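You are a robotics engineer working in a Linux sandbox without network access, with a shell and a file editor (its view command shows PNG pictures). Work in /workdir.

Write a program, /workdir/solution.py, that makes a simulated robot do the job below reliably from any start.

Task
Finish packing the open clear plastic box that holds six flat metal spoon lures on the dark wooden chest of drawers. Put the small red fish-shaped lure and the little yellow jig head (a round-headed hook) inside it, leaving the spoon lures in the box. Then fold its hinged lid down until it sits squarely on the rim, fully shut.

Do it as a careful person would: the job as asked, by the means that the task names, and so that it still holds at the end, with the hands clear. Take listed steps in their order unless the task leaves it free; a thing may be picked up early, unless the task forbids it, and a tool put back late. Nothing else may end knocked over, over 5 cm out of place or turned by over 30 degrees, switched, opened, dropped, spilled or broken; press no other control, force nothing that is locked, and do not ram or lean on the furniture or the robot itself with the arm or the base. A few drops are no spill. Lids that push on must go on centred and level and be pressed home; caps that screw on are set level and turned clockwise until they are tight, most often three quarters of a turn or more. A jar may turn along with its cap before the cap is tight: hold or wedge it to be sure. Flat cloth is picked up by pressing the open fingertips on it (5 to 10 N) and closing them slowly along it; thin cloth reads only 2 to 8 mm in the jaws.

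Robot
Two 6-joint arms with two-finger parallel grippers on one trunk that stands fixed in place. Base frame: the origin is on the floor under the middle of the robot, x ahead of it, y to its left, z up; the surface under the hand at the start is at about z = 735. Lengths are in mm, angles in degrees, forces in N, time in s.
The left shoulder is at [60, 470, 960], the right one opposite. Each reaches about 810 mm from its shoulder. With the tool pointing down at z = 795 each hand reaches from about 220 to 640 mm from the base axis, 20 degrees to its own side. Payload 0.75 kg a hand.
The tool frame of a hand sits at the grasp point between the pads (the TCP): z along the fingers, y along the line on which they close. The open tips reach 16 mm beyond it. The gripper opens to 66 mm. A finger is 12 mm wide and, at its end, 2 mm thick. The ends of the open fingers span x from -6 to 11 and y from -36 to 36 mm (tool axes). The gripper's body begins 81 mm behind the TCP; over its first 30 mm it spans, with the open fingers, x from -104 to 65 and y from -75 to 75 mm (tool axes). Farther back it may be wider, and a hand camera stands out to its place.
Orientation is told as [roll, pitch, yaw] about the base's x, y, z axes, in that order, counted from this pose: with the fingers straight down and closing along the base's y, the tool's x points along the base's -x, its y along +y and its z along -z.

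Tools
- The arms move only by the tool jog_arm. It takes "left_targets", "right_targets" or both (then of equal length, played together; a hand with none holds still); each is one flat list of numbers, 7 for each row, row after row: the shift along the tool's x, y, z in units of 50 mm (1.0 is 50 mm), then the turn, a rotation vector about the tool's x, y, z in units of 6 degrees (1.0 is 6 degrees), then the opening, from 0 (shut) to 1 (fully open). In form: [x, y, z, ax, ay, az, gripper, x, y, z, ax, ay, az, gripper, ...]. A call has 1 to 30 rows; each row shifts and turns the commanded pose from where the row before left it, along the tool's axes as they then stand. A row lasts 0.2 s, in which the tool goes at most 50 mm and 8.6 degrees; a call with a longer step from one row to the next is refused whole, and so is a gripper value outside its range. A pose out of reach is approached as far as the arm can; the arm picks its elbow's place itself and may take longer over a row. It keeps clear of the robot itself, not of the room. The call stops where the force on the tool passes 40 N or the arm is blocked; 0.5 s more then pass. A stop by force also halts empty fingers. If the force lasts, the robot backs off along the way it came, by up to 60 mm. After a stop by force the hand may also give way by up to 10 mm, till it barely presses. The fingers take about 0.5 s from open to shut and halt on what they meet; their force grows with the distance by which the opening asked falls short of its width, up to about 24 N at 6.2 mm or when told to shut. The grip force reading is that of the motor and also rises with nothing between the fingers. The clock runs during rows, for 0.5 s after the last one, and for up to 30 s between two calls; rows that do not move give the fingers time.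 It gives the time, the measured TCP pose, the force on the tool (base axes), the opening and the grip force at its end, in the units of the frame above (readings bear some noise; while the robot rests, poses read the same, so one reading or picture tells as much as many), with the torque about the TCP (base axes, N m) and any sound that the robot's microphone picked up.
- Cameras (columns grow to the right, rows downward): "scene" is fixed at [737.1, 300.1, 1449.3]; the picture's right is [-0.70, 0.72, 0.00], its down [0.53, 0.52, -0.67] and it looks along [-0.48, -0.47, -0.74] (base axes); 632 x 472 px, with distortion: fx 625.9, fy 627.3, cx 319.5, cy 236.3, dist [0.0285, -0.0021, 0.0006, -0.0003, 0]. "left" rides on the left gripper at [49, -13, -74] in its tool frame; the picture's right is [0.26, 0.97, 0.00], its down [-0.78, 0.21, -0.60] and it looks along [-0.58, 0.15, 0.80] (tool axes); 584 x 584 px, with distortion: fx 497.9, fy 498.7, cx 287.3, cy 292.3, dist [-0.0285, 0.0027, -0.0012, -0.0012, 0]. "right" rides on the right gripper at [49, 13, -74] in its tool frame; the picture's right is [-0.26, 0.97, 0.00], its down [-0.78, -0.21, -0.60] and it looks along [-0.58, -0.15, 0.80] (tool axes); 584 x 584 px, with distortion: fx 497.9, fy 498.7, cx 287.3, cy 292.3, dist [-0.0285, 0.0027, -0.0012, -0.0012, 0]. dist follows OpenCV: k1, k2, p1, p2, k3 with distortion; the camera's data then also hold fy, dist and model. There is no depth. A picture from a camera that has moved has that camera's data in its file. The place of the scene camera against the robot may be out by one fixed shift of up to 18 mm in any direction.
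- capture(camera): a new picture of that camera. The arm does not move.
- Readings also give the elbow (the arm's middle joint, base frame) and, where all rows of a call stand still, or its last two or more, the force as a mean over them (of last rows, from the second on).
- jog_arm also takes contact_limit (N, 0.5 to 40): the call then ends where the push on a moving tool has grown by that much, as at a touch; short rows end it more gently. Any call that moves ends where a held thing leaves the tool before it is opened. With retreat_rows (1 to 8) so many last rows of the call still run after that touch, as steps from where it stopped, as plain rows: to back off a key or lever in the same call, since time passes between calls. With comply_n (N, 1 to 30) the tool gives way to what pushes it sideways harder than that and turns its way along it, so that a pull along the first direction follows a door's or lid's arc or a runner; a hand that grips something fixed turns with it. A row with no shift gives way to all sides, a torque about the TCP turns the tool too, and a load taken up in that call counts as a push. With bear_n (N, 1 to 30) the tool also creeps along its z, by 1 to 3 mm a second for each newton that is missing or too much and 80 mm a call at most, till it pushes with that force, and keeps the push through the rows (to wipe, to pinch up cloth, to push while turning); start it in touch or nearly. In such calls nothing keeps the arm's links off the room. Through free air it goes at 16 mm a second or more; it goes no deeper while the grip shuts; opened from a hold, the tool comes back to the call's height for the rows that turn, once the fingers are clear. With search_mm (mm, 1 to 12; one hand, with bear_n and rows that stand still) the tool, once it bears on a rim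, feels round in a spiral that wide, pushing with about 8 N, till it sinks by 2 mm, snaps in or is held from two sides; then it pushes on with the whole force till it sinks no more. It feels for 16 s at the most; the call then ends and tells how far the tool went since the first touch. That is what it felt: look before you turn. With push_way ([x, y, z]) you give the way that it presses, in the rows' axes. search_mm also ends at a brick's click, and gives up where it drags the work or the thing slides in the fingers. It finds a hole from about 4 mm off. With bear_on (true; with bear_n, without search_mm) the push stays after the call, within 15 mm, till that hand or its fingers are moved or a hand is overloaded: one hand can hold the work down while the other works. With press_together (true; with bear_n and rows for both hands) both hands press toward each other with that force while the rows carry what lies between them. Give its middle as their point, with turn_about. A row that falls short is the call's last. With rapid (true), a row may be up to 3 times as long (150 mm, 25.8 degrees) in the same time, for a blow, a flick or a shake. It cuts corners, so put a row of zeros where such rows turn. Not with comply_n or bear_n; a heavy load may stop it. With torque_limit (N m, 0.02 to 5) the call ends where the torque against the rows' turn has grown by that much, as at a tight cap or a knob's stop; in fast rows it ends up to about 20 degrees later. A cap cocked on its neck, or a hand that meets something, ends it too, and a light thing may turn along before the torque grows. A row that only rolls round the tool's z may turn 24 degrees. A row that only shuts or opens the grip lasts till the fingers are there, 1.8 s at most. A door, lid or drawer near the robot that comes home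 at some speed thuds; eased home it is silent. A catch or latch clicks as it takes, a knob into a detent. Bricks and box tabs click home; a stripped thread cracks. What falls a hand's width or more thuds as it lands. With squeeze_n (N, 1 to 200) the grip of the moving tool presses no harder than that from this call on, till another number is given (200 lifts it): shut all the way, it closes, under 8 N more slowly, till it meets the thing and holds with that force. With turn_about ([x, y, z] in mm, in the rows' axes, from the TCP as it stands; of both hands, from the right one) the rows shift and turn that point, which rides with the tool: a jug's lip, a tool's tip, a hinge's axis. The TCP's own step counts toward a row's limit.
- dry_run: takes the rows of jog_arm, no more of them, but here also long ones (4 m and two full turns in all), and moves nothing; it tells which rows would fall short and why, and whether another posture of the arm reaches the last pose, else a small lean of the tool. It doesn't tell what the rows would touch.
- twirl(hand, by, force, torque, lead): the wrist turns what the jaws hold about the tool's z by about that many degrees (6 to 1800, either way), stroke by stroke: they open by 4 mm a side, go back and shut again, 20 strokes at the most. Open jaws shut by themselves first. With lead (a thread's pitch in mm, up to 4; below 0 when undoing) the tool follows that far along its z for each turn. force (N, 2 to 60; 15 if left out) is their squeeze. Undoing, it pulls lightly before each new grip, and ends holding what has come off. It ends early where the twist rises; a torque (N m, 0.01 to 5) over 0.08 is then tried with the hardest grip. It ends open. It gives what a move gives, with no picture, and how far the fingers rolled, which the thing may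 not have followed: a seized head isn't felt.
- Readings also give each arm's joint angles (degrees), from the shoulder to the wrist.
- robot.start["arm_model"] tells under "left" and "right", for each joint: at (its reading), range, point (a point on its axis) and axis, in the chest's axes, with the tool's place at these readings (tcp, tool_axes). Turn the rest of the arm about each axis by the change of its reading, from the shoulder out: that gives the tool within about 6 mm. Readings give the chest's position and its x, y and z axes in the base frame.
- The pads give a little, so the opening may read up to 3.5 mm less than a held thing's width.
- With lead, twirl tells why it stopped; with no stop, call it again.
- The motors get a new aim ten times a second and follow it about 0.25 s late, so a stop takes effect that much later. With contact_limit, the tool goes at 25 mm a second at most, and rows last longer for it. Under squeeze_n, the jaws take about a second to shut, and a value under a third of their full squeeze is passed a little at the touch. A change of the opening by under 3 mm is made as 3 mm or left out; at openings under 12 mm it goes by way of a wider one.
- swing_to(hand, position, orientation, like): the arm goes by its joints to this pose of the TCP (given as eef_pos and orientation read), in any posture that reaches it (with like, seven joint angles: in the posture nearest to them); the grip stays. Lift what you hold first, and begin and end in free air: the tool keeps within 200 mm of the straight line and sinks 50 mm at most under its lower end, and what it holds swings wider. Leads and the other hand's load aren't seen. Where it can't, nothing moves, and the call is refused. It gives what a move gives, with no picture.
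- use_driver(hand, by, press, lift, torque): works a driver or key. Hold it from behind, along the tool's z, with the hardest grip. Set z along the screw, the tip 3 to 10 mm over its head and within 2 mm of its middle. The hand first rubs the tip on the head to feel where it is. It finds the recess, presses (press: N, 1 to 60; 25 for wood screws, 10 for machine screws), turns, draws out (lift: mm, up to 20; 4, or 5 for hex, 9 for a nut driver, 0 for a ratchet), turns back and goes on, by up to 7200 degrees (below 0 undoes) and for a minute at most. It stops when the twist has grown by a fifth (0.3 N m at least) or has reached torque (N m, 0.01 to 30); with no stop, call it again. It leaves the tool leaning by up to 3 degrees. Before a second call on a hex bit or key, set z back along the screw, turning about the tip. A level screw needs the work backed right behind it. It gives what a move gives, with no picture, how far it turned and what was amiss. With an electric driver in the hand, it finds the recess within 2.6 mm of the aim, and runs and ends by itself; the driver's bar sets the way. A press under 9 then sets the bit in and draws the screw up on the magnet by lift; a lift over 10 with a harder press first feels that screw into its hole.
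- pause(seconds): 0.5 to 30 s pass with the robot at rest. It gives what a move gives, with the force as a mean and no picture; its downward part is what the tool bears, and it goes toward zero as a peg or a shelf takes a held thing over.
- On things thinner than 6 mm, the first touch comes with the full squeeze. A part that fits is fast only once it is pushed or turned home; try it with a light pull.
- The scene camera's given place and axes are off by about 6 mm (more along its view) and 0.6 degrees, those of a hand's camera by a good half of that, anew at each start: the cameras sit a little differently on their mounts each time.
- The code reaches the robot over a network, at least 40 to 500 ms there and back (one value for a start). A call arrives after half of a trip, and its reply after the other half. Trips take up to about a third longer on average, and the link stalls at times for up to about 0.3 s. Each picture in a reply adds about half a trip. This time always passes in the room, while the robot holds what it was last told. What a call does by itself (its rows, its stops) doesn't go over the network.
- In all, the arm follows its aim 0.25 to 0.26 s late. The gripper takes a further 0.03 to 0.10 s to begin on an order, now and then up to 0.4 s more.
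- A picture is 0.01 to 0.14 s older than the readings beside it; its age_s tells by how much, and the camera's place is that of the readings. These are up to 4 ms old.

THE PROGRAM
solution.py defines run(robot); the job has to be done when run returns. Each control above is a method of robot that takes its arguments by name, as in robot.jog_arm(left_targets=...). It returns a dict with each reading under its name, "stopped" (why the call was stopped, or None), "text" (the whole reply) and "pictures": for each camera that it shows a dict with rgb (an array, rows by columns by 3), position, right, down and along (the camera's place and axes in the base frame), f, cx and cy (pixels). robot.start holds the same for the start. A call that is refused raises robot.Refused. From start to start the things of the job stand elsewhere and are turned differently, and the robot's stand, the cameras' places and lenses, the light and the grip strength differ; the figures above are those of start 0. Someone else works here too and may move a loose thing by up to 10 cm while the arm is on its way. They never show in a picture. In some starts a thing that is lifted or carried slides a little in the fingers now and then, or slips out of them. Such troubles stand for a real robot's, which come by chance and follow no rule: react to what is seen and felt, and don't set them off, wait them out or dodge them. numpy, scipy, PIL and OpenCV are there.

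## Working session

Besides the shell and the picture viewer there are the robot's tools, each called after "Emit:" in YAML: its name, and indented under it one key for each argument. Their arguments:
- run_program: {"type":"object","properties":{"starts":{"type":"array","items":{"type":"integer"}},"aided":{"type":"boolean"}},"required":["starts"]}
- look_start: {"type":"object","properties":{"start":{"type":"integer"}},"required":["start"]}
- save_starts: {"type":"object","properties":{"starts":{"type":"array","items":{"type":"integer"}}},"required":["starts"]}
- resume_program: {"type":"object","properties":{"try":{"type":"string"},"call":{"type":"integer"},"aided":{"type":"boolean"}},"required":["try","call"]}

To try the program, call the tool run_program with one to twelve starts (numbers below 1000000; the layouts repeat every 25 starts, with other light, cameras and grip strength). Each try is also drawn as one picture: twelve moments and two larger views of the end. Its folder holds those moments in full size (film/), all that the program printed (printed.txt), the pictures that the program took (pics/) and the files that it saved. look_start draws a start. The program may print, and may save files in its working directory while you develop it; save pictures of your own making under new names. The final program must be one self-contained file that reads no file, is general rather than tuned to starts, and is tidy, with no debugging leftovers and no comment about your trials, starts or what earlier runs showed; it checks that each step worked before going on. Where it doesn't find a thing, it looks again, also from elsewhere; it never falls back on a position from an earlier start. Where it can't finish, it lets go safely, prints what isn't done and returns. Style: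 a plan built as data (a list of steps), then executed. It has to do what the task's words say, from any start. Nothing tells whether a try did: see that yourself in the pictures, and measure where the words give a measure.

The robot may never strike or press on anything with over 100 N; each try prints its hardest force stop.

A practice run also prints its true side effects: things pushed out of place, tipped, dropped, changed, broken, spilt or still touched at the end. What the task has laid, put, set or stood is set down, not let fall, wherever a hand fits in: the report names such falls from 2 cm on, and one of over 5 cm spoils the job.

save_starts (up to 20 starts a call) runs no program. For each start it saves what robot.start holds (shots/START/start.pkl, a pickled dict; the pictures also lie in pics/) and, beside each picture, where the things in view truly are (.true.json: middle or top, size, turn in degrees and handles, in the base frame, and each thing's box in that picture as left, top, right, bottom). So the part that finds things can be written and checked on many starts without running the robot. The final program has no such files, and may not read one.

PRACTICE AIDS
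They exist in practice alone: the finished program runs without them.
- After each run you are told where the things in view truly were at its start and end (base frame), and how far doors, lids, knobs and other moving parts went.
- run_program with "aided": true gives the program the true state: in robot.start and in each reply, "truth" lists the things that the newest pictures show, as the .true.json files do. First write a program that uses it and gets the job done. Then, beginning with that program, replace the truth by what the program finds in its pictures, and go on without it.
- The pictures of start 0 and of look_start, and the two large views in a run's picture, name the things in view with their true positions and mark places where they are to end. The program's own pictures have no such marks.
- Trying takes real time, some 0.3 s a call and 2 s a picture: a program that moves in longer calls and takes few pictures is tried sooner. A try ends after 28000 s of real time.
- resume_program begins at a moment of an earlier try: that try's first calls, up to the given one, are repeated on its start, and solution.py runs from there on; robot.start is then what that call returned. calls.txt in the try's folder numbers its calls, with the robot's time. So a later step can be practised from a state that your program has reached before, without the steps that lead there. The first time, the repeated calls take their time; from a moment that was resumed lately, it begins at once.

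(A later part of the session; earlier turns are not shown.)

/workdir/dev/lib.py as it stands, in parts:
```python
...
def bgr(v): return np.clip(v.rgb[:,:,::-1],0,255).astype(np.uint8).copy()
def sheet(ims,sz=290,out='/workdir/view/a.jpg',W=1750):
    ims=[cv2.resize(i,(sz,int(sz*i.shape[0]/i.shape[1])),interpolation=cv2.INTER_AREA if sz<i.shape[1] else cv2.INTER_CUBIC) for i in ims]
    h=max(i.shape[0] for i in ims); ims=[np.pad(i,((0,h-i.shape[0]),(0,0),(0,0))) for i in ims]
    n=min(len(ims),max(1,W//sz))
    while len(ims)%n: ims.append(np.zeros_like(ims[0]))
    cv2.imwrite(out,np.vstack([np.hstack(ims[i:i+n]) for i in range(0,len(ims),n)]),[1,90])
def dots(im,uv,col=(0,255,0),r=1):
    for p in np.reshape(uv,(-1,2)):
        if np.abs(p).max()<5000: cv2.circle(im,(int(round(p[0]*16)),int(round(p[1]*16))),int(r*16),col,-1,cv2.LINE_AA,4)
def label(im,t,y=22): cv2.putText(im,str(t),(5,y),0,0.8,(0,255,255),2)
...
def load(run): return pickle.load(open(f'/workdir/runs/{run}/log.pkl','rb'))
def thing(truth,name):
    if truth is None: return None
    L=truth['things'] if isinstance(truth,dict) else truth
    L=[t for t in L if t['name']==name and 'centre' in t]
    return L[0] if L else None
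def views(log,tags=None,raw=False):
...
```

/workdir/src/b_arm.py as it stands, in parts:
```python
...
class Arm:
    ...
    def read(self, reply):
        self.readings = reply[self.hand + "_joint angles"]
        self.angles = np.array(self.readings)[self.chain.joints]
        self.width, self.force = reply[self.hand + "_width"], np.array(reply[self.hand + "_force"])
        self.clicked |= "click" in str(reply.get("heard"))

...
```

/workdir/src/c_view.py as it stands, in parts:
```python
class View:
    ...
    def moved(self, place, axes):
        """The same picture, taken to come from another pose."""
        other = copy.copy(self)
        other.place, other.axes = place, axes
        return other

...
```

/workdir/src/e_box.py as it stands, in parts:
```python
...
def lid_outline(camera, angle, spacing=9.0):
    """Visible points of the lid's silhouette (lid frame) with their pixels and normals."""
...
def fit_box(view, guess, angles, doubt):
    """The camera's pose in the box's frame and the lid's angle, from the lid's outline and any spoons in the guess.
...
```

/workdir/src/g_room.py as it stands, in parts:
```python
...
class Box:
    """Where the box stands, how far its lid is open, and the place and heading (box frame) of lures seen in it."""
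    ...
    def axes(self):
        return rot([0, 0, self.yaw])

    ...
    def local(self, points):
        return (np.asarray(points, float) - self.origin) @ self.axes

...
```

Emit:
run_program:
  starts: [1,4,5,6,8,9,14,16]
  aided: true

```text
start 1: the program ran to its end; ended at 147 s after 82 calls; force stops 0; side effects: none; picture: runs/013_start1/film.png
truly, at the start (base frame, mm): red crankbait middle [361.0, 60.0, 744.0], turned 19.0 degrees; clear lure box top [385.0, -90.0, 738.0], turned -80.0 degrees; yellow jig head middle [313.0, -225.0, 744.0], turned -109.0 degrees; clear lure box lid middle [461.0, -77.0, 853.0], turned to 100.0 degrees (shut 0.0, open 110.0); silver spoon lure middle [343.0, -57.0, 741.0], turned -79.0 degrees; silver spoon lure middle [378.0, -50.0, 741.0], turned -81.0 degrees; clear lure box middle [385.0, -90.0, 760.0], turned -80.0 degrees; silver spoon lure middle [413.0, -44.0, 741.0], turned -83.0 degrees; split shot tin lid middle [510.0, 65.0, 761.0], turned 0.0 degrees; line counter middle [380.0, -270.0, 754.0], turned 20.0 degrees; gold spoon lure middle [358.0, -136.0, 741.0], turned -80.0 degrees; gold spoon lure middle [392.0, -129.0, 741.0], turned -77.0 degrees; camping lantern power button middle [561.0, 23.0, 791.0], slid to -0.0 (shut 0.0, open 3.0); split shot tin middle [510.0, 65.0, 750.0], turned 0.0 degrees; gold spoon lure middle [426.0, -123.0, 741.0], turned -81.0 degrees; fishing magazine middle [370.0, -305.0, 737.0], turned -3.0 degrees
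truly, at the end (base frame, mm): red crankbait middle [364.0, -76.0, 747.0], turned -91.0 degrees; clear lure box lid middle [383.0, -90.0, 787.0], turned to -0.0 degrees (shut 0.0, open 110.0); line counter middle [380.0, -270.0, 754.0], turned 20.0 degrees; fishing magazine middle [370.0, -305.0, 737.0], turned -3.0 degrees; lip balm middle [423.0, -344.0, 747.0], turned -114.0 degrees; yellow cap middle [351.0, -512.0, 774.0], turned -62.0 degrees; gold spoon lure middle [358.0, -135.0, 741.0], turned -80.0 degrees; gold spoon lure middle [392.0, -129.0, 741.0], turned -77.0 degrees; gold spoon lure middle [426.0, -123.0, 741.0], turned -82.0 degrees; clear lure box middle [385.0, -90.0, 760.0], turned -80.0 degrees; red owl figurine middle [600.0, -350.0, 782.0], turned -55.0 degrees; knots book middle [593.0, -480.0, 797.0], turned 84.0 degrees; pond life book middle [589.0, -480.0, 776.0], turned 88.0 degrees; silver spoon lure middle [338.0, -57.0, 741.0], turned -79.0 degrees; silver spoon lure middle [381.0, -50.0, 741.0], turned -82.0 degrees; wild game book middle [585.0, -480.0, 749.0], turned 92.0 degrees
truly, parts that move: clear lure box lid turns from 0 (shut) to 110 (open) degrees: 100 at the start, -0 to 100 on the way, -0 at the end; camping lantern power button slides from 0 (shut) to 3 (open) mm: -0 at the start, -0 to -0 on the way, -0 at the end; top chest drawer slides from 0 (shut) to 285 (open) mm: 0 at the start, 0 to 0 on the way, 0 at the end; black spinning reel crank turns from 0 (shut) to 360 (open) degrees: 0.5 at the start, 0.5 to 0.5 on the way, 0.5 at the end
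Done: both lures are in the box and its lid is shut.

start 4: the program ran to its end; ended at 158 s after 86 calls; force stops 0; side effects: none; picture: runs/013_start4/film.png
truly, at the start (base frame, mm): red crankbait middle [505.0, 84.0, 744.0], turned 32.0 degrees; clear lure box top [485.0, -90.0, 738.0], turned -80.0 degrees; yellow jig head middle [404.0, -283.0, 744.0], turned 112.0 degrees; clear lure box lid middle [561.0, -77.0, 853.0], turned to 100.0 degrees (shut 0.0, open 110.0); line counter middle [480.0, -270.0, 754.0], turned 20.0 degrees; fishing magazine middle [470.0, -305.0, 737.0], turned -3.0 degrees; gold spoon lure middle [458.0, -136.0, 741.0], turned -80.0 degrees; lip balm middle [523.0, -344.0, 747.0], turned -114.0 degrees; gold spoon lure middle [492.0, -129.0, 741.0], turned -77.0 degrees; silver spoon lure middle [443.0, -57.0, 741.0], turned -79.0 degrees; clear lure box middle [485.0, -90.0, 760.0], turned -80.0 degrees; gold spoon lure middle [526.0, -123.0, 741.0], turned -81.0 degrees; silver spoon lure middle [478.0, -50.0, 741.0], turned -81.0 degrees; silver spoon lure middle [513.0, -44.0, 741.0], turned -83.0 degrees; yellow cap middle [451.0, -512.0, 774.0], turned -62.0 degrees; split shot tin lid middle [610.0, 65.0, 761.0], turned 0.0 degrees
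truly, at the end (base frame, mm): red crankbait middle [495.0, -58.0, 747.0], turned 97.0 degrees; clear lure box top [485.0, -90.0, 738.0], turned -80.0 degrees; clear lure box lid middle [484.0, -90.0, 787.0], turned to -0.0 degrees (shut 0.0, open 110.0); line counter middle [480.0, -270.0, 754.0], turned 20.0 degrees; fishing magazine middle [470.0, -305.0, 737.0], turned -3.0 degrees; yellow cap middle [451.0, -512.0, 774.0], turned -62.0 degrees; lip balm middle [523.0, -344.0, 747.0], turned -115.0 degrees; gold spoon lure middle [458.0, -135.0, 741.0], turned -80.0 degrees; gold spoon lure middle [492.0, -129.0, 741.0], turned -77.0 degrees; clear lure box middle [485.0, -90.0, 760.0], turned -80.0 degrees; gold spoon lure middle [526.0, -123.0, 741.0], turned -82.0 degrees; silver spoon lure middle [478.0, -50.0, 741.0], turned -81.0 degrees
truly, parts that move: clear lure box lid turns from 0 (shut) to 110 (open) degrees: 100 at the start, -0 to 100 on the way, -0 at the end; camping lantern power button slides from 0 (shut) to 3 (open) mm: -0 at the start, -0 to -0 on the way, -0 at the end; black spinning reel crank turns from 0 (shut) to 360 (open) degrees: 0.5 at the start, 0.5 to 0.5 on the way, 0.5 at the end; top chest drawer slides from 0 (shut) to 285 (open) mm: 0 at the start, 0 to 0 on the way, 0 at the end
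Done: both lures are in the box and its lid is shut.

start 5: the program ran to its end; ended at 179 s after 92 calls; force stops 0; side effects: none; picture: runs/013_start5/film.png
truly, at the start (base frame, mm): red crankbait middle [430.0, 71.0, 744.0], turned -14.0 degrees; clear lure box top [435.0, -90.0, 738.0], turned -80.0 degrees; yellow jig head middle [369.0, -301.0, 744.0], turned 98.0 degrees; clear lure box lid middle [511.0, -77.0, 853.0], turned to 100.0 degrees (shut 0.0, open 110.0); line counter middle [430.0, -270.0, 754.0], turned 20.0 degrees; gold spoon lure middle [408.0, -136.0, 741.0], turned -80.0 degrees; silver spoon lure middle [393.0, -57.0, 741.0], turned -79.0 degrees; clear lure box middle [435.0, -90.0, 760.0], turned -80.0 degrees; gold spoon lure middle [442.0, -129.0, 741.0], turned -77.0 degrees; silver spoon lure middle [428.0, -50.0, 741.0], turned -81.0 degrees; fishing magazine middle [420.0, -305.0, 737.0], turned -3.0 degrees; silver spoon lure middle [463.0, -44.0, 741.0], turned -83.0 degrees; gold spoon lure middle [476.0, -123.0, 741.0], turned -81.0 degrees; lip balm middle [473.0, -344.0, 747.0], turned -114.0 degrees; split shot tin lid middle [560.0, 65.0, 761.0], turned 0.0 degrees; split shot tin middle [560.0, 65.0, 750.0], turned 0.0 degrees
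truly, at the end (base frame, mm): red crankbait middle [441.0, -94.0, 747.0], turned -19.0 degrees; clear lure box top [435.0, -90.0, 738.0], turned -80.0 degrees; clear lure box lid middle [433.0, -90.0, 787.0], turned to -0.0 degrees (shut 0.0, open 110.0); line counter middle [430.0, -270.0, 754.0], turned 20.0 degrees; fishing magazine middle [419.0, -305.0, 737.0], turned -4.0 degrees; yellow cap middle [401.0, -512.0, 774.0], turned -62.0 degrees; lip balm middle [473.0, -345.0, 747.0], turned -115.0 degrees; gold spoon lure middle [408.0, -136.0, 741.0], turned -80.0 degrees; gold spoon lure middle [442.0, -129.0, 741.0], turned -77.0 degrees; clear lure box middle [435.0, -90.0, 760.0], turned -80.0 degrees; gold spoon lure middle [476.0, -123.0, 741.0], turned -81.0 degrees; silver spoon lure middle [388.0, -60.0, 741.0], turned -79.0 degrees; knots book middle [643.0, -480.0, 797.0], turned 84.0 degrees; red owl figurine middle [650.0, -350.0, 782.0], turned -55.0 degrees; silver spoon lure middle [427.0, -50.0, 741.0], turned -81.0 degrees; pond life book middle [639.0, -480.0, 776.0], turned 88.0 degrees
truly, parts that move: clear lure box lid turns from 0 (shut) to 110 (open) degrees: 100 at the start, -0 to 100 on the way, -0 at the end; camping lantern power button slides from 0 (shut) to 3 (open) mm: -0 at the start, -0 to -0 on the way, -0 at the end; top chest drawer slides from 0 (shut) to 285 (open) mm: 0 at the start, 0 to 0 on the way, 0 at the end; black spinning reel crank turns from 0 (shut) to 360 (open) degrees: 0.5 at the start, 0.5 to 0.5 on the way, 0.5 at the end
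Trying to put the jig head into the box: the jig head is out of sight.
Done: both lures are in the box and its lid is shut.

start 6: the program ran to its end; ended at 164 s after 84 calls; force stops 0; side effects: none; picture: runs/013_start6/film.png
truly, at the start (base frame, mm): red crankbait middle [352.0, 18.0, 744.0], turned 41.0 degrees; clear lure box top [435.0, -140.0, 738.0], turned -80.0 degrees; yellow jig head middle [365.0, -331.0, 744.0], turned 168.0 degrees; clear lure box lid middle [511.0, -127.0, 853.0], turned to 100.0 degrees (shut 0.0, open 110.0); silver spoon lure middle [393.0, -107.0, 741.0], turned -79.0 degrees; silver spoon lure middle [428.0, -100.0, 741.0], turned -81.0 degrees; clear lure box middle [435.0, -140.0, 760.0], turned -80.0 degrees; line counter middle [430.0, -320.0, 754.0], turned 20.0 degrees; silver spoon lure middle [463.0, -94.0, 741.0], turned -83.0 degrees; gold spoon lure middle [408.0, -186.0, 741.0], turned -80.0 degrees; gold spoon lure middle [442.0, -179.0, 741.0], turned -77.0 degrees; fishing magazine middle [420.0, -355.0, 737.0], turned -3.0 degrees; split shot tin lid middle [560.0, 15.0, 761.0], turned 0.0 degrees; gold spoon lure middle [476.0, -173.0, 741.0], turned -81.0 degrees; lip balm middle [473.0, -394.0, 747.0], turned -114.0 degrees; split shot tin middle [560.0, 15.0, 750.0], turned 0.0 degrees
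truly, at the end (base frame, mm): red crankbait middle [411.0, -106.0, 747.0], turned 104.0 degrees; clear lure box top [435.0, -140.0, 738.0], turned -80.0 degrees; clear lure box lid middle [433.0, -140.0, 787.0], turned to -0.0 degrees (shut 0.0, open 110.0); line counter middle [430.0, -320.0, 754.0], turned 20.0 degrees; fishing magazine middle [420.0, -355.0, 737.0], turned -3.0 degrees; lip balm middle [473.0, -394.0, 747.0], turned -113.0 degrees; gold spoon lure middle [408.0, -185.0, 741.0], turned -80.0 degrees; yellow cap middle [401.0, -562.0, 774.0], turned -62.0 degrees; gold spoon lure middle [442.0, -179.0, 741.0], turned -77.0 degrees; clear lure box middle [435.0, -140.0, 760.0], turned -80.0 degrees; gold spoon lure middle [476.0, -173.0, 741.0], turned -82.0 degrees; silver spoon lure middle [394.0, -107.0, 741.0], turned -79.0 degrees; silver spoon lure middle [428.0, -100.0, 741.0], turned -81.0 degrees; silver spoon lure middle [463.0, -94.0, 741.0], turned -83.0 degrees; red owl figurine middle [650.0, -400.0, 782.0], turned -55.0 degrees; knots book middle [643.0, -530.0, 797.0], turned 84.0 degrees
truly, parts that move: clear lure box lid turns from 0 (shut) to 110 (open) degrees: 100 at the start, -0 to 100 on the way, -0 at the end; camping lantern power button slides from 0 (shut) to 3 (open) mm: -0 at the start, -0 to -0 on the way, -0 at the end; top chest drawer slides from 0 (shut) to 285 (open) mm: 0 at the start, 0 to 0 on the way, 0 at the end; black spinning reel crank turns from 0 (shut) to 360 (open) degrees: 0.5 at the start, 0.5 to 0.5 on the way, 0.5 at the end
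Done: both lures are in the box and its lid is shut.

start 8: the program ran to its end; ended at 176 s after 90 calls; force stops 0; side effects: none; picture: runs/013_start8/film.png
truly, at the start (base frame, mm): red crankbait middle [422.0, 65.0, 744.0], turned 133.0 degrees; clear lure box top [435.0, -90.0, 738.0], turned -80.0 degrees; yellow jig head middle [354.0, -297.0, 744.0], turned -94.0 degrees; clear lure box lid middle [511.0, -77.0, 853.0], turned to 100.0 degrees (shut 0.0, open 110.0); line counter middle [430.0, -270.0, 754.0], turned 20.0 degrees; lip balm middle [473.0, -344.0, 747.0], turned -114.0 degrees; yellow cap middle [401.0, -512.0, 774.0], turned -62.0 degrees; fishing magazine middle [420.0, -305.0, 737.0], turned -3.0 degrees; silver spoon lure middle [393.0, -57.0, 741.0], turned -79.0 degrees; knots book middle [643.0, -480.0, 797.0], turned 84.0 degrees; red owl figurine middle [650.0, -350.0, 782.0], turned -55.0 degrees; silver spoon lure middle [428.0, -50.0, 741.0], turned -81.0 degrees; pond life book middle [639.0, -480.0, 776.0], turned 88.0 degrees; turkey feather middle [765.0, -423.0, 889.0], turned 130.0 degrees; gold spoon lure middle [408.0, -136.0, 741.0], turned -80.0 degrees; clear lure box middle [435.0, -90.0, 760.0], turned -80.0 degrees
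truly, at the end (base frame, mm): clear lure box lid middle [434.0, -89.0, 787.0], turned to -0.0 degrees (shut 0.0, open 110.0); line counter middle [430.0, -270.0, 754.0], turned 20.0 degrees; fishing magazine middle [420.0, -305.0, 737.0], turned -3.0 degrees; yellow cap middle [401.0, -512.0, 774.0], turned -62.0 degrees; lip balm middle [473.0, -344.0, 747.0], turned -114.0 degrees; gold spoon lure middle [409.0, -135.0, 741.0], turned -80.0 degrees; clear lure box middle [436.0, -89.0, 760.0], turned -80.0 degrees; red owl figurine middle [650.0, -350.0, 782.0], turned -55.0 degrees; knots book middle [643.0, -480.0, 797.0], turned 84.0 degrees; pond life book middle [639.0, -480.0, 776.0], turned 88.0 degrees; silver spoon lure middle [433.0, -34.0, 741.0], turned -94.0 degrees; silver spoon lure middle [464.0, -43.0, 741.0], turned -83.0 degrees
truly, parts that move: clear lure box lid turns from 0 (shut) to 110 (open) degrees: 100 at the start, -0 to 100 on the way, -0 at the end; camping lantern power button slides from 0 (shut) to 3 (open) mm: -0 at the start, -0 to -0 on the way, -0 at the end; top chest drawer slides from 0 (shut) to 285 (open) mm: 0 at the start, 0 to 0 on the way, 0 at the end; black spinning reel crank turns from 0 (shut) to 360 (open) degrees: 0.5 at the start, 0.5 to 0.5 on the way, 0.5 at the end
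Done: both lures are in the box and its lid is shut.

start 9: the program ran to its end; ended at 172 s after 82 calls; force stops 0; side effects: none; picture: runs/013_start9/film.png
truly, at the start (base frame, mm): red crankbait middle [412.0, 66.0, 744.0], turned 166.0 degrees; clear lure box top [435.0, -90.0, 738.0], turned -80.0 degrees; yellow jig head middle [386.0, -234.0, 744.0], turned 0.0 degrees; clear lure box lid middle [511.0, -77.0, 853.0], turned to 100.0 degrees (shut 0.0, open 110.0); silver spoon lure middle [393.0, -57.0, 741.0], turned -79.0 degrees; silver spoon lure middle [428.0, -50.0, 741.0], turned -81.0 degrees; line counter middle [430.0, -270.0, 754.0], turned 20.0 degrees; silver spoon lure middle [463.0, -44.0, 741.0], turned -83.0 degrees; clear lure box middle [435.0, -90.0, 760.0], turned -80.0 degrees; split shot tin lid middle [560.0, 65.0, 761.0], turned 0.0 degrees; gold spoon lure middle [408.0, -136.0, 741.0], turned -80.0 degrees; fishing magazine middle [420.0, -305.0, 737.0], turned -3.0 degrees; gold spoon lure middle [442.0, -129.0, 741.0], turned -77.0 degrees; split shot tin middle [560.0, 65.0, 750.0], turned 0.0 degrees; camping lantern power button middle [611.0, 23.0, 791.0], slid to -0.0 (shut 0.0, open 3.0); lip balm middle [473.0, -344.0, 747.0], turned -114.0 degrees
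truly, at the end (base frame, mm): red crankbait middle [412.0, -71.0, 747.0], turned -92.0 degrees; clear lure box lid middle [434.0, -90.0, 787.0], turned to -0.0 degrees (shut 0.0, open 110.0); line counter middle [431.0, -268.0, 754.0], turned 19.0 degrees; fishing magazine middle [420.0, -302.0, 737.0], turned -4.0 degrees; yellow cap middle [401.0, -512.0, 774.0], turned -62.0 degrees; lip balm middle [473.0, -342.0, 747.0], turned -115.0 degrees; gold spoon lure middle [409.0, -135.0, 741.0], turned -80.0 degrees; clear lure box middle [436.0, -89.0, 760.0], turned -80.0 degrees; gold spoon lure middle [476.0, -123.0, 741.0], turned -82.0 degrees; silver spoon lure middle [393.0, -56.0, 741.0], turned -78.0 degrees; red owl figurine middle [650.0, -350.0, 782.0], turned -55.0 degrees; knots book middle [643.0, -480.0, 797.0], turned 84.0 degrees; silver spoon lure middle [429.0, -49.0, 741.0], turned -82.0 degrees; pond life book middle [639.0, -480.0, 776.0], turned 88.0 degrees; silver spoon lure middle [464.0, -43.0, 741.0], turned -83.0 degrees; wild game book middle [635.0, -480.0, 749.0], turned 92.0 degrees
truly, parts that move: clear lure box lid turns from 0 (shut) to 110 (open) degrees: 100 at the start, -0 to 100 on the way, -0 at the end; camping lantern power button slides from 0 (shut) to 3 (open) mm: -0 at the start, -0 to -0 on the way, -0 at the end; top chest drawer slides from 0 (shut) to 285 (open) mm: 0 at the start, 0 to 0 on the way, 0 at the end; black spinning reel crank turns from 0 (shut) to 360 (open) degrees: 0.5 at the start, 0.5 to 0.5 on the way, 0.5 at the end
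Done: both lures are in the box and its lid is shut.

start 14: the program ran to its end; ended at 219 s after 116 calls; force stops 0; side effects: none; picture: runs/013_start14/film.png
truly, at the start (base frame, mm): red crankbait middle [390.0, 35.0, 744.0], turned -68.0 degrees; clear lure box top [435.0, -140.0, 738.0], turned -80.0 degrees; yellow jig head middle [359.0, -285.0, 744.0], turned -10.0 degrees; clear lure box lid middle [511.0, -127.0, 853.0], turned to 100.0 degrees (shut 0.0, open 110.0); line counter middle [430.0, -320.0, 754.0], turned 20.0 degrees; lip balm middle [473.0, -394.0, 747.0], turned -114.0 degrees; fishing magazine middle [420.0, -355.0, 737.0], turned -3.0 degrees; silver spoon lure middle [393.0, -107.0, 741.0], turned -79.0 degrees; silver spoon lure middle [428.0, -100.0, 741.0], turned -81.0 degrees; split shot tin lid middle [560.0, 15.0, 761.0], turned 0.0 degrees; silver spoon lure middle [463.0, -94.0, 741.0], turned -83.0 degrees; clear lure box middle [435.0, -140.0, 760.0], turned -80.0 degrees; split shot tin middle [560.0, 15.0, 750.0], turned 0.0 degrees; yellow cap middle [401.0, -562.0, 774.0], turned -62.0 degrees; camping lantern power button middle [611.0, -27.0, 791.0], slid to -0.0 (shut 0.0, open 3.0); red owl figurine middle [650.0, -400.0, 782.0], turned -55.0 degrees
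truly, at the end (base frame, mm): red crankbait middle [418.0, -102.0, 747.0], turned 94.0 degrees; clear lure box top [441.0, -133.0, 738.0], turned -80.0 degrees; clear lure box lid middle [439.0, -134.0, 787.0], turned to -0.0 degrees (shut 0.0, open 110.0); line counter middle [430.0, -319.0, 754.0], turned 20.0 degrees; fishing magazine middle [420.0, -354.0, 737.0], turned -4.0 degrees; lip balm middle [473.0, -394.0, 747.0], turned -115.0 degrees; yellow cap middle [401.0, -562.0, 774.0], turned -62.0 degrees; gold spoon lure middle [413.0, -179.0, 741.0], turned -80.0 degrees; gold spoon lure middle [447.0, -173.0, 741.0], turned -77.0 degrees; clear lure box middle [441.0, -133.0, 760.0], turned -80.0 degrees; gold spoon lure middle [481.0, -167.0, 741.0], turned -82.0 degrees; silver spoon lure middle [397.0, -100.0, 741.0], turned -82.0 degrees; silver spoon lure middle [435.0, -93.0, 741.0], turned -77.0 degrees; silver spoon lure middle [469.0, -87.0, 741.0], turned -83.0 degrees; red owl figurine middle [650.0, -400.0, 782.0], turned -55.0 degrees; knots book middle [643.0, -530.0, 797.0], turned 84.0 degrees
truly, parts that move: clear lure box lid turns from 0 (shut) to 110 (open) degrees: 100 at the start, -0 to 100 on the way, -0 at the end; camping lantern power button slides from 0 (shut) to 3 (open) mm: -0 at the start, -0 to -0 on the way, -0 at the end; top chest drawer slides from 0 (shut) to 285 (open) mm: 0 at the start, 0 to 0 on the way, 0 at the end; black spinning reel crank turns from 0 (shut) to 360 (open) degrees: 0.5 at the start, 0.5 to 0.5 on the way, 0.5 at the end
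Trying to shut the lid: the lid stands open by 53 degrees.
Trying to shut the lid: the catch has not clicked.
Trying to shut the lid: the catch has not clicked.
Not done: shut the lid

start 16: the program ran to its end; ended at 175 s after 91 calls; force stops 0; side effects: none; picture: runs/013_start16/film.png
truly, at the start (base frame, mm): red crankbait middle [386.0, 112.0, 744.0], turned 15.0 degrees; clear lure box top [435.0, -90.0, 738.0], turned -80.0 degrees; yellow jig head middle [369.0, -284.0, 744.0], turned -112.0 degrees; clear lure box lid middle [511.0, -77.0, 853.0], turned to 100.0 degrees (shut 0.0, open 110.0); line counter middle [430.0, -270.0, 754.0], turned 20.0 degrees; silver spoon lure middle [393.0, -57.0, 741.0], turned -79.0 degrees; gold spoon lure middle [408.0, -136.0, 741.0], turned -80.0 degrees; silver spoon lure middle [428.0, -50.0, 741.0], turned -81.0 degrees; gold spoon lure middle [442.0, -129.0, 741.0], turned -77.0 degrees; fishing magazine middle [420.0, -305.0, 737.0], turned -3.0 degrees; clear lure box middle [435.0, -90.0, 760.0], turned -80.0 degrees; silver spoon lure middle [463.0, -44.0, 741.0], turned -83.0 degrees; split shot tin lid middle [560.0, 65.0, 761.0], turned 0.0 degrees; gold spoon lure middle [476.0, -123.0, 741.0], turned -81.0 degrees; lip balm middle [473.0, -344.0, 747.0], turned -114.0 degrees; split shot tin middle [560.0, 65.0, 750.0], turned 0.0 degrees
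truly, at the end (base frame, mm): red crankbait middle [415.0, -59.0, 747.0], turned -63.0 degrees; clear lure box top [436.0, -89.0, 738.0], turned -80.0 degrees; yellow jig head middle [426.0, -122.0, 745.0], turned -82.0 degrees; clear lure box lid middle [434.0, -89.0, 787.0], turned to -0.0 degrees (shut 0.0, open 110.0); line counter middle [429.0, -270.0, 754.0], turned 20.0 degrees; fishing magazine middle [419.0, -304.0, 737.0], turned -3.0 degrees; yellow cap middle [401.0, -512.0, 774.0], turned -62.0 degrees; lip balm middle [473.0, -343.0, 747.0], turned -114.0 degrees; gold spoon lure middle [408.0, -135.0, 741.0], turned -78.0 degrees; clear lure box middle [436.0, -89.0, 760.0], turned -80.0 degrees; silver spoon lure middle [389.0, -58.0, 741.0], turned -79.0 degrees; red owl figurine middle [650.0, -350.0, 782.0], turned -55.0 degrees; knots book middle [643.0, -480.0, 797.0], turned 84.0 degrees; silver spoon lure middle [434.0, -50.0, 741.0], turned -82.0 degrees; pond life book middle [639.0, -480.0, 776.0], turned 88.0 degrees; silver spoon lure middle [464.0, -43.0, 741.0], turned -83.0 degrees
truly, parts that move: clear lure box lid turns from 0 (shut) to 110 (open) degrees: 100 at the start, -0 to 100 on the way, -0 at the end; camping lantern power button slides from 0 (shut) to 3 (open) mm: -0 at the start, -0 to -0 on the way, -0 at the end; top chest drawer slides from 0 (shut) to 285 (open) mm: 0 at the start, 0 to 0 on the way, 0 at the end; black spinning reel crank turns from 0 (shut) to 360 (open) degrees: 0.5 at the start, 0.5 to 0.5 on the way, 0.5 at the end
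Done: both lures are in the box and its lid is shut.
```

```bash
cd /workdir; python dev/ev.py 013
```

```text
013_start1 | r [-18  17  12] y-101 t0 | y [32 10  8] y3 t2 F17 lid [0.3] rfall 7 t13; yfall 0 t2; rfall 0 t0; yfall 5 t21
013_start4 | r [15 30 12] y87 t0 | y [-36  -1   8] y171 t2 F16 lid [1.4] rfall 14 t31; yfall 0 t2; rfall 0 t0; yfall 0 t2
013_start5 | r [ 5 -5 12] y-29 t0 | y [-32  57   8] y99 t2 F11 lid [1.2] rfall 17 t22; yfall 0 t2; rfall 0 t1; yfall 4 t1
013_start6 | r [-18  38  12] y94 t0 | y [34  7  8] y-10 t2 F14 lid [0.6] rfall 16 t45; yfall 0 t2; rfall 0 t0; yfall 8 t27
013_start8 | r [-10   7  12] y159 t0 | y [-28  60   8] y103 t2 F15 lid [0.2] rfall 2 t11; rfall 0 t0; yfall 2 t2
013_start9 | r [-21  22  12] y-102 t0 | y [ 7 -1  8] y170 t2 F17 lid [1.1] rfall 16 t25; yfall 0 t2; rfall 0 t0; yfall 7 t20
013_start14 | r [-17  35  12] y84 t0 | y [ 4 -2  8] y161 t2 F36 lid [1.6] rfall 9 t31; yfall 0 t2; rfall 0 t0; yfall 5 t13
013_start16 | r [-15  33  12] y-73 t0 | y [-16 -31  10] y-92 t26 F11 lid [0.2] rfall 6 t12; yfall 0 t2; rfall 0 t0; yfall 2 t6
```

```bash
cd /workdir; python - <<'EOF'
exec(open('/workdir/dev/lib.py').read())
log=load('013_start14')
for i,e in enumerate(log):
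    if i and e['tag'] in('fold_lid','press_lid','check_shut') and i<100:
        r=e['r']; l=thing(r.get('truth'),'clear lure box lid'); b=thing(r.get('truth'),'clear lure box')
        print(i,e['kind'][:4],'/'.join(e['stack']),r.get('right_eef_pos'),r.get('right_force'),r.get('heard'),l and l['now'],b and b['centre'],e['box'][0].round(),e['box'][2])
for run in (5,6,8,9):
    log=load(f'013_start{run}')
    for i,e in enumerate(log):
        if i and e['tag'] in('put','pick') and e['loc'].get('lure')=='red lure' and e['kind']=='jog_arm':
            r=e['r']; t=thing(r.get('truth'),'red crankbait'); B=Box(*e['box'])
            if t['centre'][2]>746 or e['tag']=='put': print(run,i,'/'.join(e['stack']),'z',r['left_eef_pos'][2],'w',r['left_width'],'Fz',r['left_force'][2],t['centre'],t['yaw'],t['tilt'],t['foot_top_z'],e['loc'].get('off',np.zeros(0)).round(1), np.round(e['loc']['plan'][0]) if e['loc'].get('plan') else '')
EOF
```

```text
78 jog_ fold_lid/move [550.9, -160.1, 968.1] [-27.6, -15.1, -7.1] None 100.0 [435.0, -140.0, 760.0] [ 430. -141.  735.] 100.85228819460139
79 jog_ fold_lid [419.9, -168.4, 872.5] [15.0, 11.1, -1.8] None 17.0 [435.0, -140.0, 760.0] [ 430. -141.  735.] None
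80 jog_ fold_lid [393.7, -152.1, 822.6] [2.3, 2.3, 5.5] None 2.6 [435.0, -140.0, 760.0] [ 430. -141.  735.] None
81 jog_ press_lid [383.1, -148.8, 820.7] [13.6, 11.2, -4.6] None 2.6 [435.0, -140.0, 760.0] [ 430. -141.  735.] 3.0
82 jog_ press_lid [382.5, -147.9, 811.9] [1.5, -0.1, 12.0] None 1.9 [435.0, -140.0, 760.0] [ 430. -141.  735.] 3.0
83 jog_ press_lid [382.8, -147.7, 811.4] [-0.5, -0.1, 15.6] None 1.7 [435.0, -140.0, 760.0] [ 430. -141.  735.] 3.0
84 jog_ press_lid [382.7, -148.0, 808.1] [0.4, -0.4, 15.1] click 0.2 [435.0, -140.0, 760.0] [ 430. -141.  735.] 3.0
85 jog_ press_lid [382.1, -150.2, 855.9] [-0.6, 0.4, -9.7] None -0.0 [435.0, -140.0, 760.0] [ 430. -141.  735.] 3.0
86 jog_ check_shut/view_lid/move [346.0, -165.0, 984.7] [0.4, -0.4, -8.6] None -0.0 [435.0, -140.0, 760.0] [ 430. -141.  735.] 3.0
87 capt check_shut/view_lid None None None -0.0 [435.0, -140.0, 760.0] [ 430. -141.  735.] 3.0
88 jog_ fold_lid/move [457.0, -180.1, 967.4] [-17.6, -11.4, -5.2] None -0.0 [435.0, -140.0, 760.0] [ 432. -143.  735.] 53.39658224294459
89 jog_ fold_lid [394.4, -156.6, 819.9] [3.5, 2.2, 5.3] None -0.0 [435.0, -140.0, 760.0] [ 432. -143.  735.] None
90 jog_ press_lid [385.4, -150.5, 822.0] [14.2, 12.2, -4.5] None -0.0 [435.0, -140.0, 760.0] [ 432. -143.  735.] 3.0
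91 jog_ press_lid [383.9, -151.9, 807.5] [-6.5, -6.7, 7.5] None -0.0 [435.0, -140.0, 760.0] [ 432. -143.  735.] 3.0
92 jog_ press_lid [384.0, -151.9, 807.5] [-6.8, -5.5, 12.5] None -0.0 [435.0, -140.0, 760.0] [ 432. -143.  735.] 3.0
93 jog_ press_lid [384.1, -151.9, 807.4] [-6.5, -6.1, 15.6] None -0.0 [435.0, -140.0, 760.0] [ 432. -143.  735.] 3.0
94 jog_ press_lid [384.2, -151.8, 807.4] [-6.2, -6.7, 20.7] None -0.0 [435.0, -140.0, 760.0] [ 432. -143.  735.] 3.0
95 jog_ press_lid [384.6, -151.7, 807.6] [-6.9, -8.3, 25.5] None -0.0 [435.0, -139.0, 760.0] [ 432. -143.  735.] 3.0
96 jog_ press_lid [385.2, -151.1, 807.3] [-4.5, -6.2, 29.4] None -0.0 [436.0, -139.0, 760.0] [ 432. -143.  735.] 3.0
97 jog_ press_lid [385.8, -150.7, 807.5] [-10.9, -11.7, 31.8] None -0.0 [437.0, -138.0, 760.0] [ 432. -143.  735.] 3.0
98 jog_ press_lid [386.8, -149.8, 807.5] [-10.7, -11.8, 35.6] None -0.0 [437.0, -137.0, 760.0] [ 432. -143.  735.] 3.0
99 jog_ press_lid [386.0, -149.5, 858.4] [-1.1, 0.4, -9.0] None -0.0 [438.0, -137.0, 760.0] [ 432. -143.  735.] 3.0
5 37 pick z 773.3 w 16.5 Fz -8.4 [429.0, 71.0, 766.0] -13.0 0 [757.0, 776.0] [-1.1 -0.4 -0.2] 
5 38 pick/withdraw z 819.1 w 16.5 Fz -9.2 [429.0, 71.0, 812.0] -13.0 0 [803.0, 822.0] [-1.1 -0.4 -0.2] 
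5 39 put/move z 818.3 w 16.5 Fz 4.3 [434.0, -86.0, 816.0] -23.0 24 [795.0, 836.0] [] [-9. 11. 28.]
5 41 put z 813.4 w 16.5 Fz 4.3 [438.0, -87.0, 810.0] -23.0 24 [789.0, 832.0] [] [-9. 11. 28.]
5 42 put z 768.9 w 16.5 Fz 4.7 [437.0, -87.0, 766.0] -23.0 24 [745.0, 787.0] [] [-9. 11. 28.]
5 43 put z 767.2 w 16.5 Fz 8.4 [439.0, -89.0, 764.0] -24.0 22 [744.0, 784.0] [] [-9. 11. 28.]
5 44 put z 767.4 w 25.5 Fz -0.2 [441.0, -93.0, 747.0] -20.0 1 [738.0, 757.0] [] [-9. 11. 28.]
5 45 put/withdraw z 815.6 w 25.5 Fz -7.9 [441.0, -93.0, 747.0] -20.0 1 [738.0, 757.0] [] [-9. 11. 28.]
6 32 pick z 776.0 w 16.5 Fz -8.3 [347.0, 15.0, 764.0] 42.0 7 [751.0, 776.0] [1.4 0.7 0.4] 
6 33 pick/withdraw z 821.6 w 16.5 Fz -9.4 [345.0, 14.0, 809.0] 42.0 7 [796.0, 822.0] [1.4 0.7 0.4] 
6 34 put/move z 835.4 w 16.2 Fz 2.3 [411.0, -102.0, 822.0] 105.0 45 [794.0, 851.0] [] [-18.  44.  40.]
6 36 put z 831.6 w 16.2 Fz 3.9 [412.0, -101.0, 819.0] 105.0 46 [790.0, 847.0] [] [-18.  44.  40.]
6 37 put z 826.9 w 16.2 Fz 1.7 [412.0, -99.0, 814.0] 105.0 45 [785.0, 842.0] [] [-18.  44.  40.]
6 38 put z 787.0 w 16.2 Fz 5.3 [412.0, -99.0, 774.0] 105.0 45 [745.0, 803.0] [] [-18.  44.  40.]
6 39 put z 782.3 w 16.2 Fz 3.8 [410.0, -99.0, 769.0] 105.0 45 [741.0, 798.0] [] [-18.  44.  40.]
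6 40 put z 782.5 w 16.2 Fz 3.2 [412.0, -99.0, 769.0] 105.0 45 [741.0, 798.0] [] [-18.  44.  40.]
6 41 put z 775.7 w 16.2 Fz 5.3 [412.0, -99.0, 763.0] 105.0 45 [734.0, 791.0] [] [-18.  44.  40.]
6 42 put z 774.7 w 25.3 Fz -0.2 [411.0, -106.0, 747.0] 104.0 0 [738.0, 756.0] [] [-18.  44.  40.]
6 43 put/withdraw z 817.5 w 25.3 Fz -6.9 [411.0, -106.0, 747.0] 104.0 0 [738.0, 756.0] [] [-18.  44.  40.]
8 32 pick z 772.9 w 16.9 Fz -9.6 [417.0, 72.0, 765.0] 133.0 1 [756.0, 774.0] [-1.1  1.5  0.7] 
8 33 pick/withdraw z 821.3 w 16.9 Fz -7.9 [419.0, 73.0, 813.0] 133.0 0 [804.0, 823.0] [-1.1  1.5  0.7] 
8 34 put/move z 849.0 w 16.7 Fz 0.4 [435.0, -40.0, 845.0] -90.0 34 [820.0, 870.0] [] [-10.  11.  27.]
8 35 put/move z 817.2 w 16.7 Fz 4.8 [421.0, -80.0, 809.0] 168.0 11 [796.0, 822.0] [] [-10.  11.  27.]
8 37 put z 812.2 w 16.7 Fz 3.5 [423.0, -82.0, 804.0] 168.0 11 [791.0, 817.0] [] [-10.  11.  27.]
8 38 put z 767.9 w 16.7 Fz 4.9 [423.0, -82.0, 760.0] 168.0 11 [746.0, 773.0] [] [-10.  11.  27.]
8 39 put z 757.4 w 16.6 Fz 4.8 [423.0, -83.0, 749.0] 167.0 11 [736.0, 762.0] [] [-10.  11.  27.]
8 40 put z 757.0 w 25.4 Fz 5.5 [424.0, -85.0, 747.0] 169.0 0 [738.0, 756.0] [] [-10.  11.  27.]
8 41 put/withdraw z 815.2 w 25.6 Fz -8.7 [424.0, -85.0, 747.0] 169.0 0 [738.0, 756.0] [] [-10.  11.  27.]
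9 33 pick z 773.8 w 16.5 Fz -7.5 [408.0, 67.0, 765.0] 166.0 0 [756.0, 774.0] [-0.3  0.6  0.6] 
9 34 pick/withdraw z 816.1 w 16.5 Fz -6.3 [406.0, 67.0, 807.0] 166.0 1 [798.0, 817.0] [-0.3  0.6  0.6] 
9 35 put/move z 820.9 w 16.5 Fz -4.8 [413.0, -65.0, 817.0] -80.0 27 [795.0, 838.0] [] [-18.  35.  32.]
9 37 put z 822.0 w 16.5 Fz -3.7 [413.0, -66.0, 818.0] -80.0 28 [795.0, 840.0] [] [-18.  35.  32.]
9 38 put z 814.7 w 16.5 Fz 4.2 [414.0, -65.0, 810.0] -80.0 28 [788.0, 833.0] [] [-18.  35.  32.]
9 39 put z 770.8 w 16.5 Fz 4.6 [414.0, -65.0, 766.0] -80.0 27 [744.0, 788.0] [] [-18.  35.  32.]
9 40 put z 767.4 w 16.5 Fz 8.5 [415.0, -66.0, 763.0] -79.0 25 [742.0, 784.0] [] [-18.  35.  32.]
9 41 put z 761.7 w 25.5 Fz 5.8 [412.0, -72.0, 747.0] -92.0 0 [738.0, 756.0] [] [-18.  35.  32.]
9 42 put/withdraw z 820.3 w 25.5 Fz -3.4 [412.0, -72.0, 747.0] -92.0 0 [738.0, 756.0] [] [-18.  35.  32.]
```

```bash
cd /workdir; cat > dev/spoons.py <<'EOF'
exec(open('/workdir/dev/lib.py').read())
for run in sorted(glob.glob('/workdir/runs/'+sys.argv[1]+'_start*'),key=lambda s:int(s.split('start')[-1])):
    run=os.path.basename(run); log=load(run); S={}; out=[]; B=None
    for i,e in enumerate(log):
        T=e['r'].get('truth'); b=thing(T,'clear lure box')
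        if b: B=Box([*b['centre'][:2],735],b['yaw']+90,0)
        if B is None or T is None: continue
        for t in (T['things'] if isinstance(T,dict) else T):
            if 'spoon' in t['name']:
                p=B.local(t['centre']); k=(t['name'][0],int(round(p[0]/35))); y=t['yaw']-B.yaw
                if k in S and (np.linalg.norm(p-S[k][0])>3 or abs(y-S[k][1])>4): out.append(f"{k[0]}{k[1]}@{i}{e['tag']}/{e['loc'].get('lure','')[:3]} {(p-S[k][0]).round()[:2]} {y-S[k][1]:.0f}")
                S[k]=(p,y)
    print(run,'; '.join(out))
EOF
python dev/spoons.py 013; python - <<'EOF'
exec(open('/workdir/dev/lib.py').read())
ims=[]
for run in ('013_start14','013_start6','013_start4','013_start1'):
  log=load(run)
  for i,e,h,v,p,R in list(views(log,['check_shut']))[:1]:
    b=Box(*e['box']); im=bgr(v)
    known = dict(origin=b.origin, yaw=b.yaw, spoons=np.zeros((0, 3)), pixels=np.zeros((0, 2)))
    f=fit_box(v,known,np.arange(0,60,3.),(10,3,1.5,4))
    cam=v.moved((v.place-b.origin)@b.axes,b.axes.T@v.axes)
    dots(im,lid_outline(cam,0)[1],(255,0,255),1.5)
    dots(im,lid_outline(f['camera'],f['angle'])[1],(0,255,0),1.5); label(im,'%s %.0f %.2f'%(run,f['angle'],f['share'])); ims.append(im)
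sheet(ims,430)
EOF
```

```text
013_start1 s-1@41put/red [-4. -0.] 0; s0@41put/red [ 3. -1.] -1
013_start4 
013_start5 s-1@77put/jig [-3. -0.] 1
013_start6 
013_start8 s0@40put/red [ 7. 14.] -13; s-1@74put/jig [-4. -0.] 0
013_start9 
013_start14 
013_start16 s-1@45put/red [-4. -0.] -1; s0@45put/red [ 5. -1.] -1; s-1@46put/red [-2.  0.] 1
```

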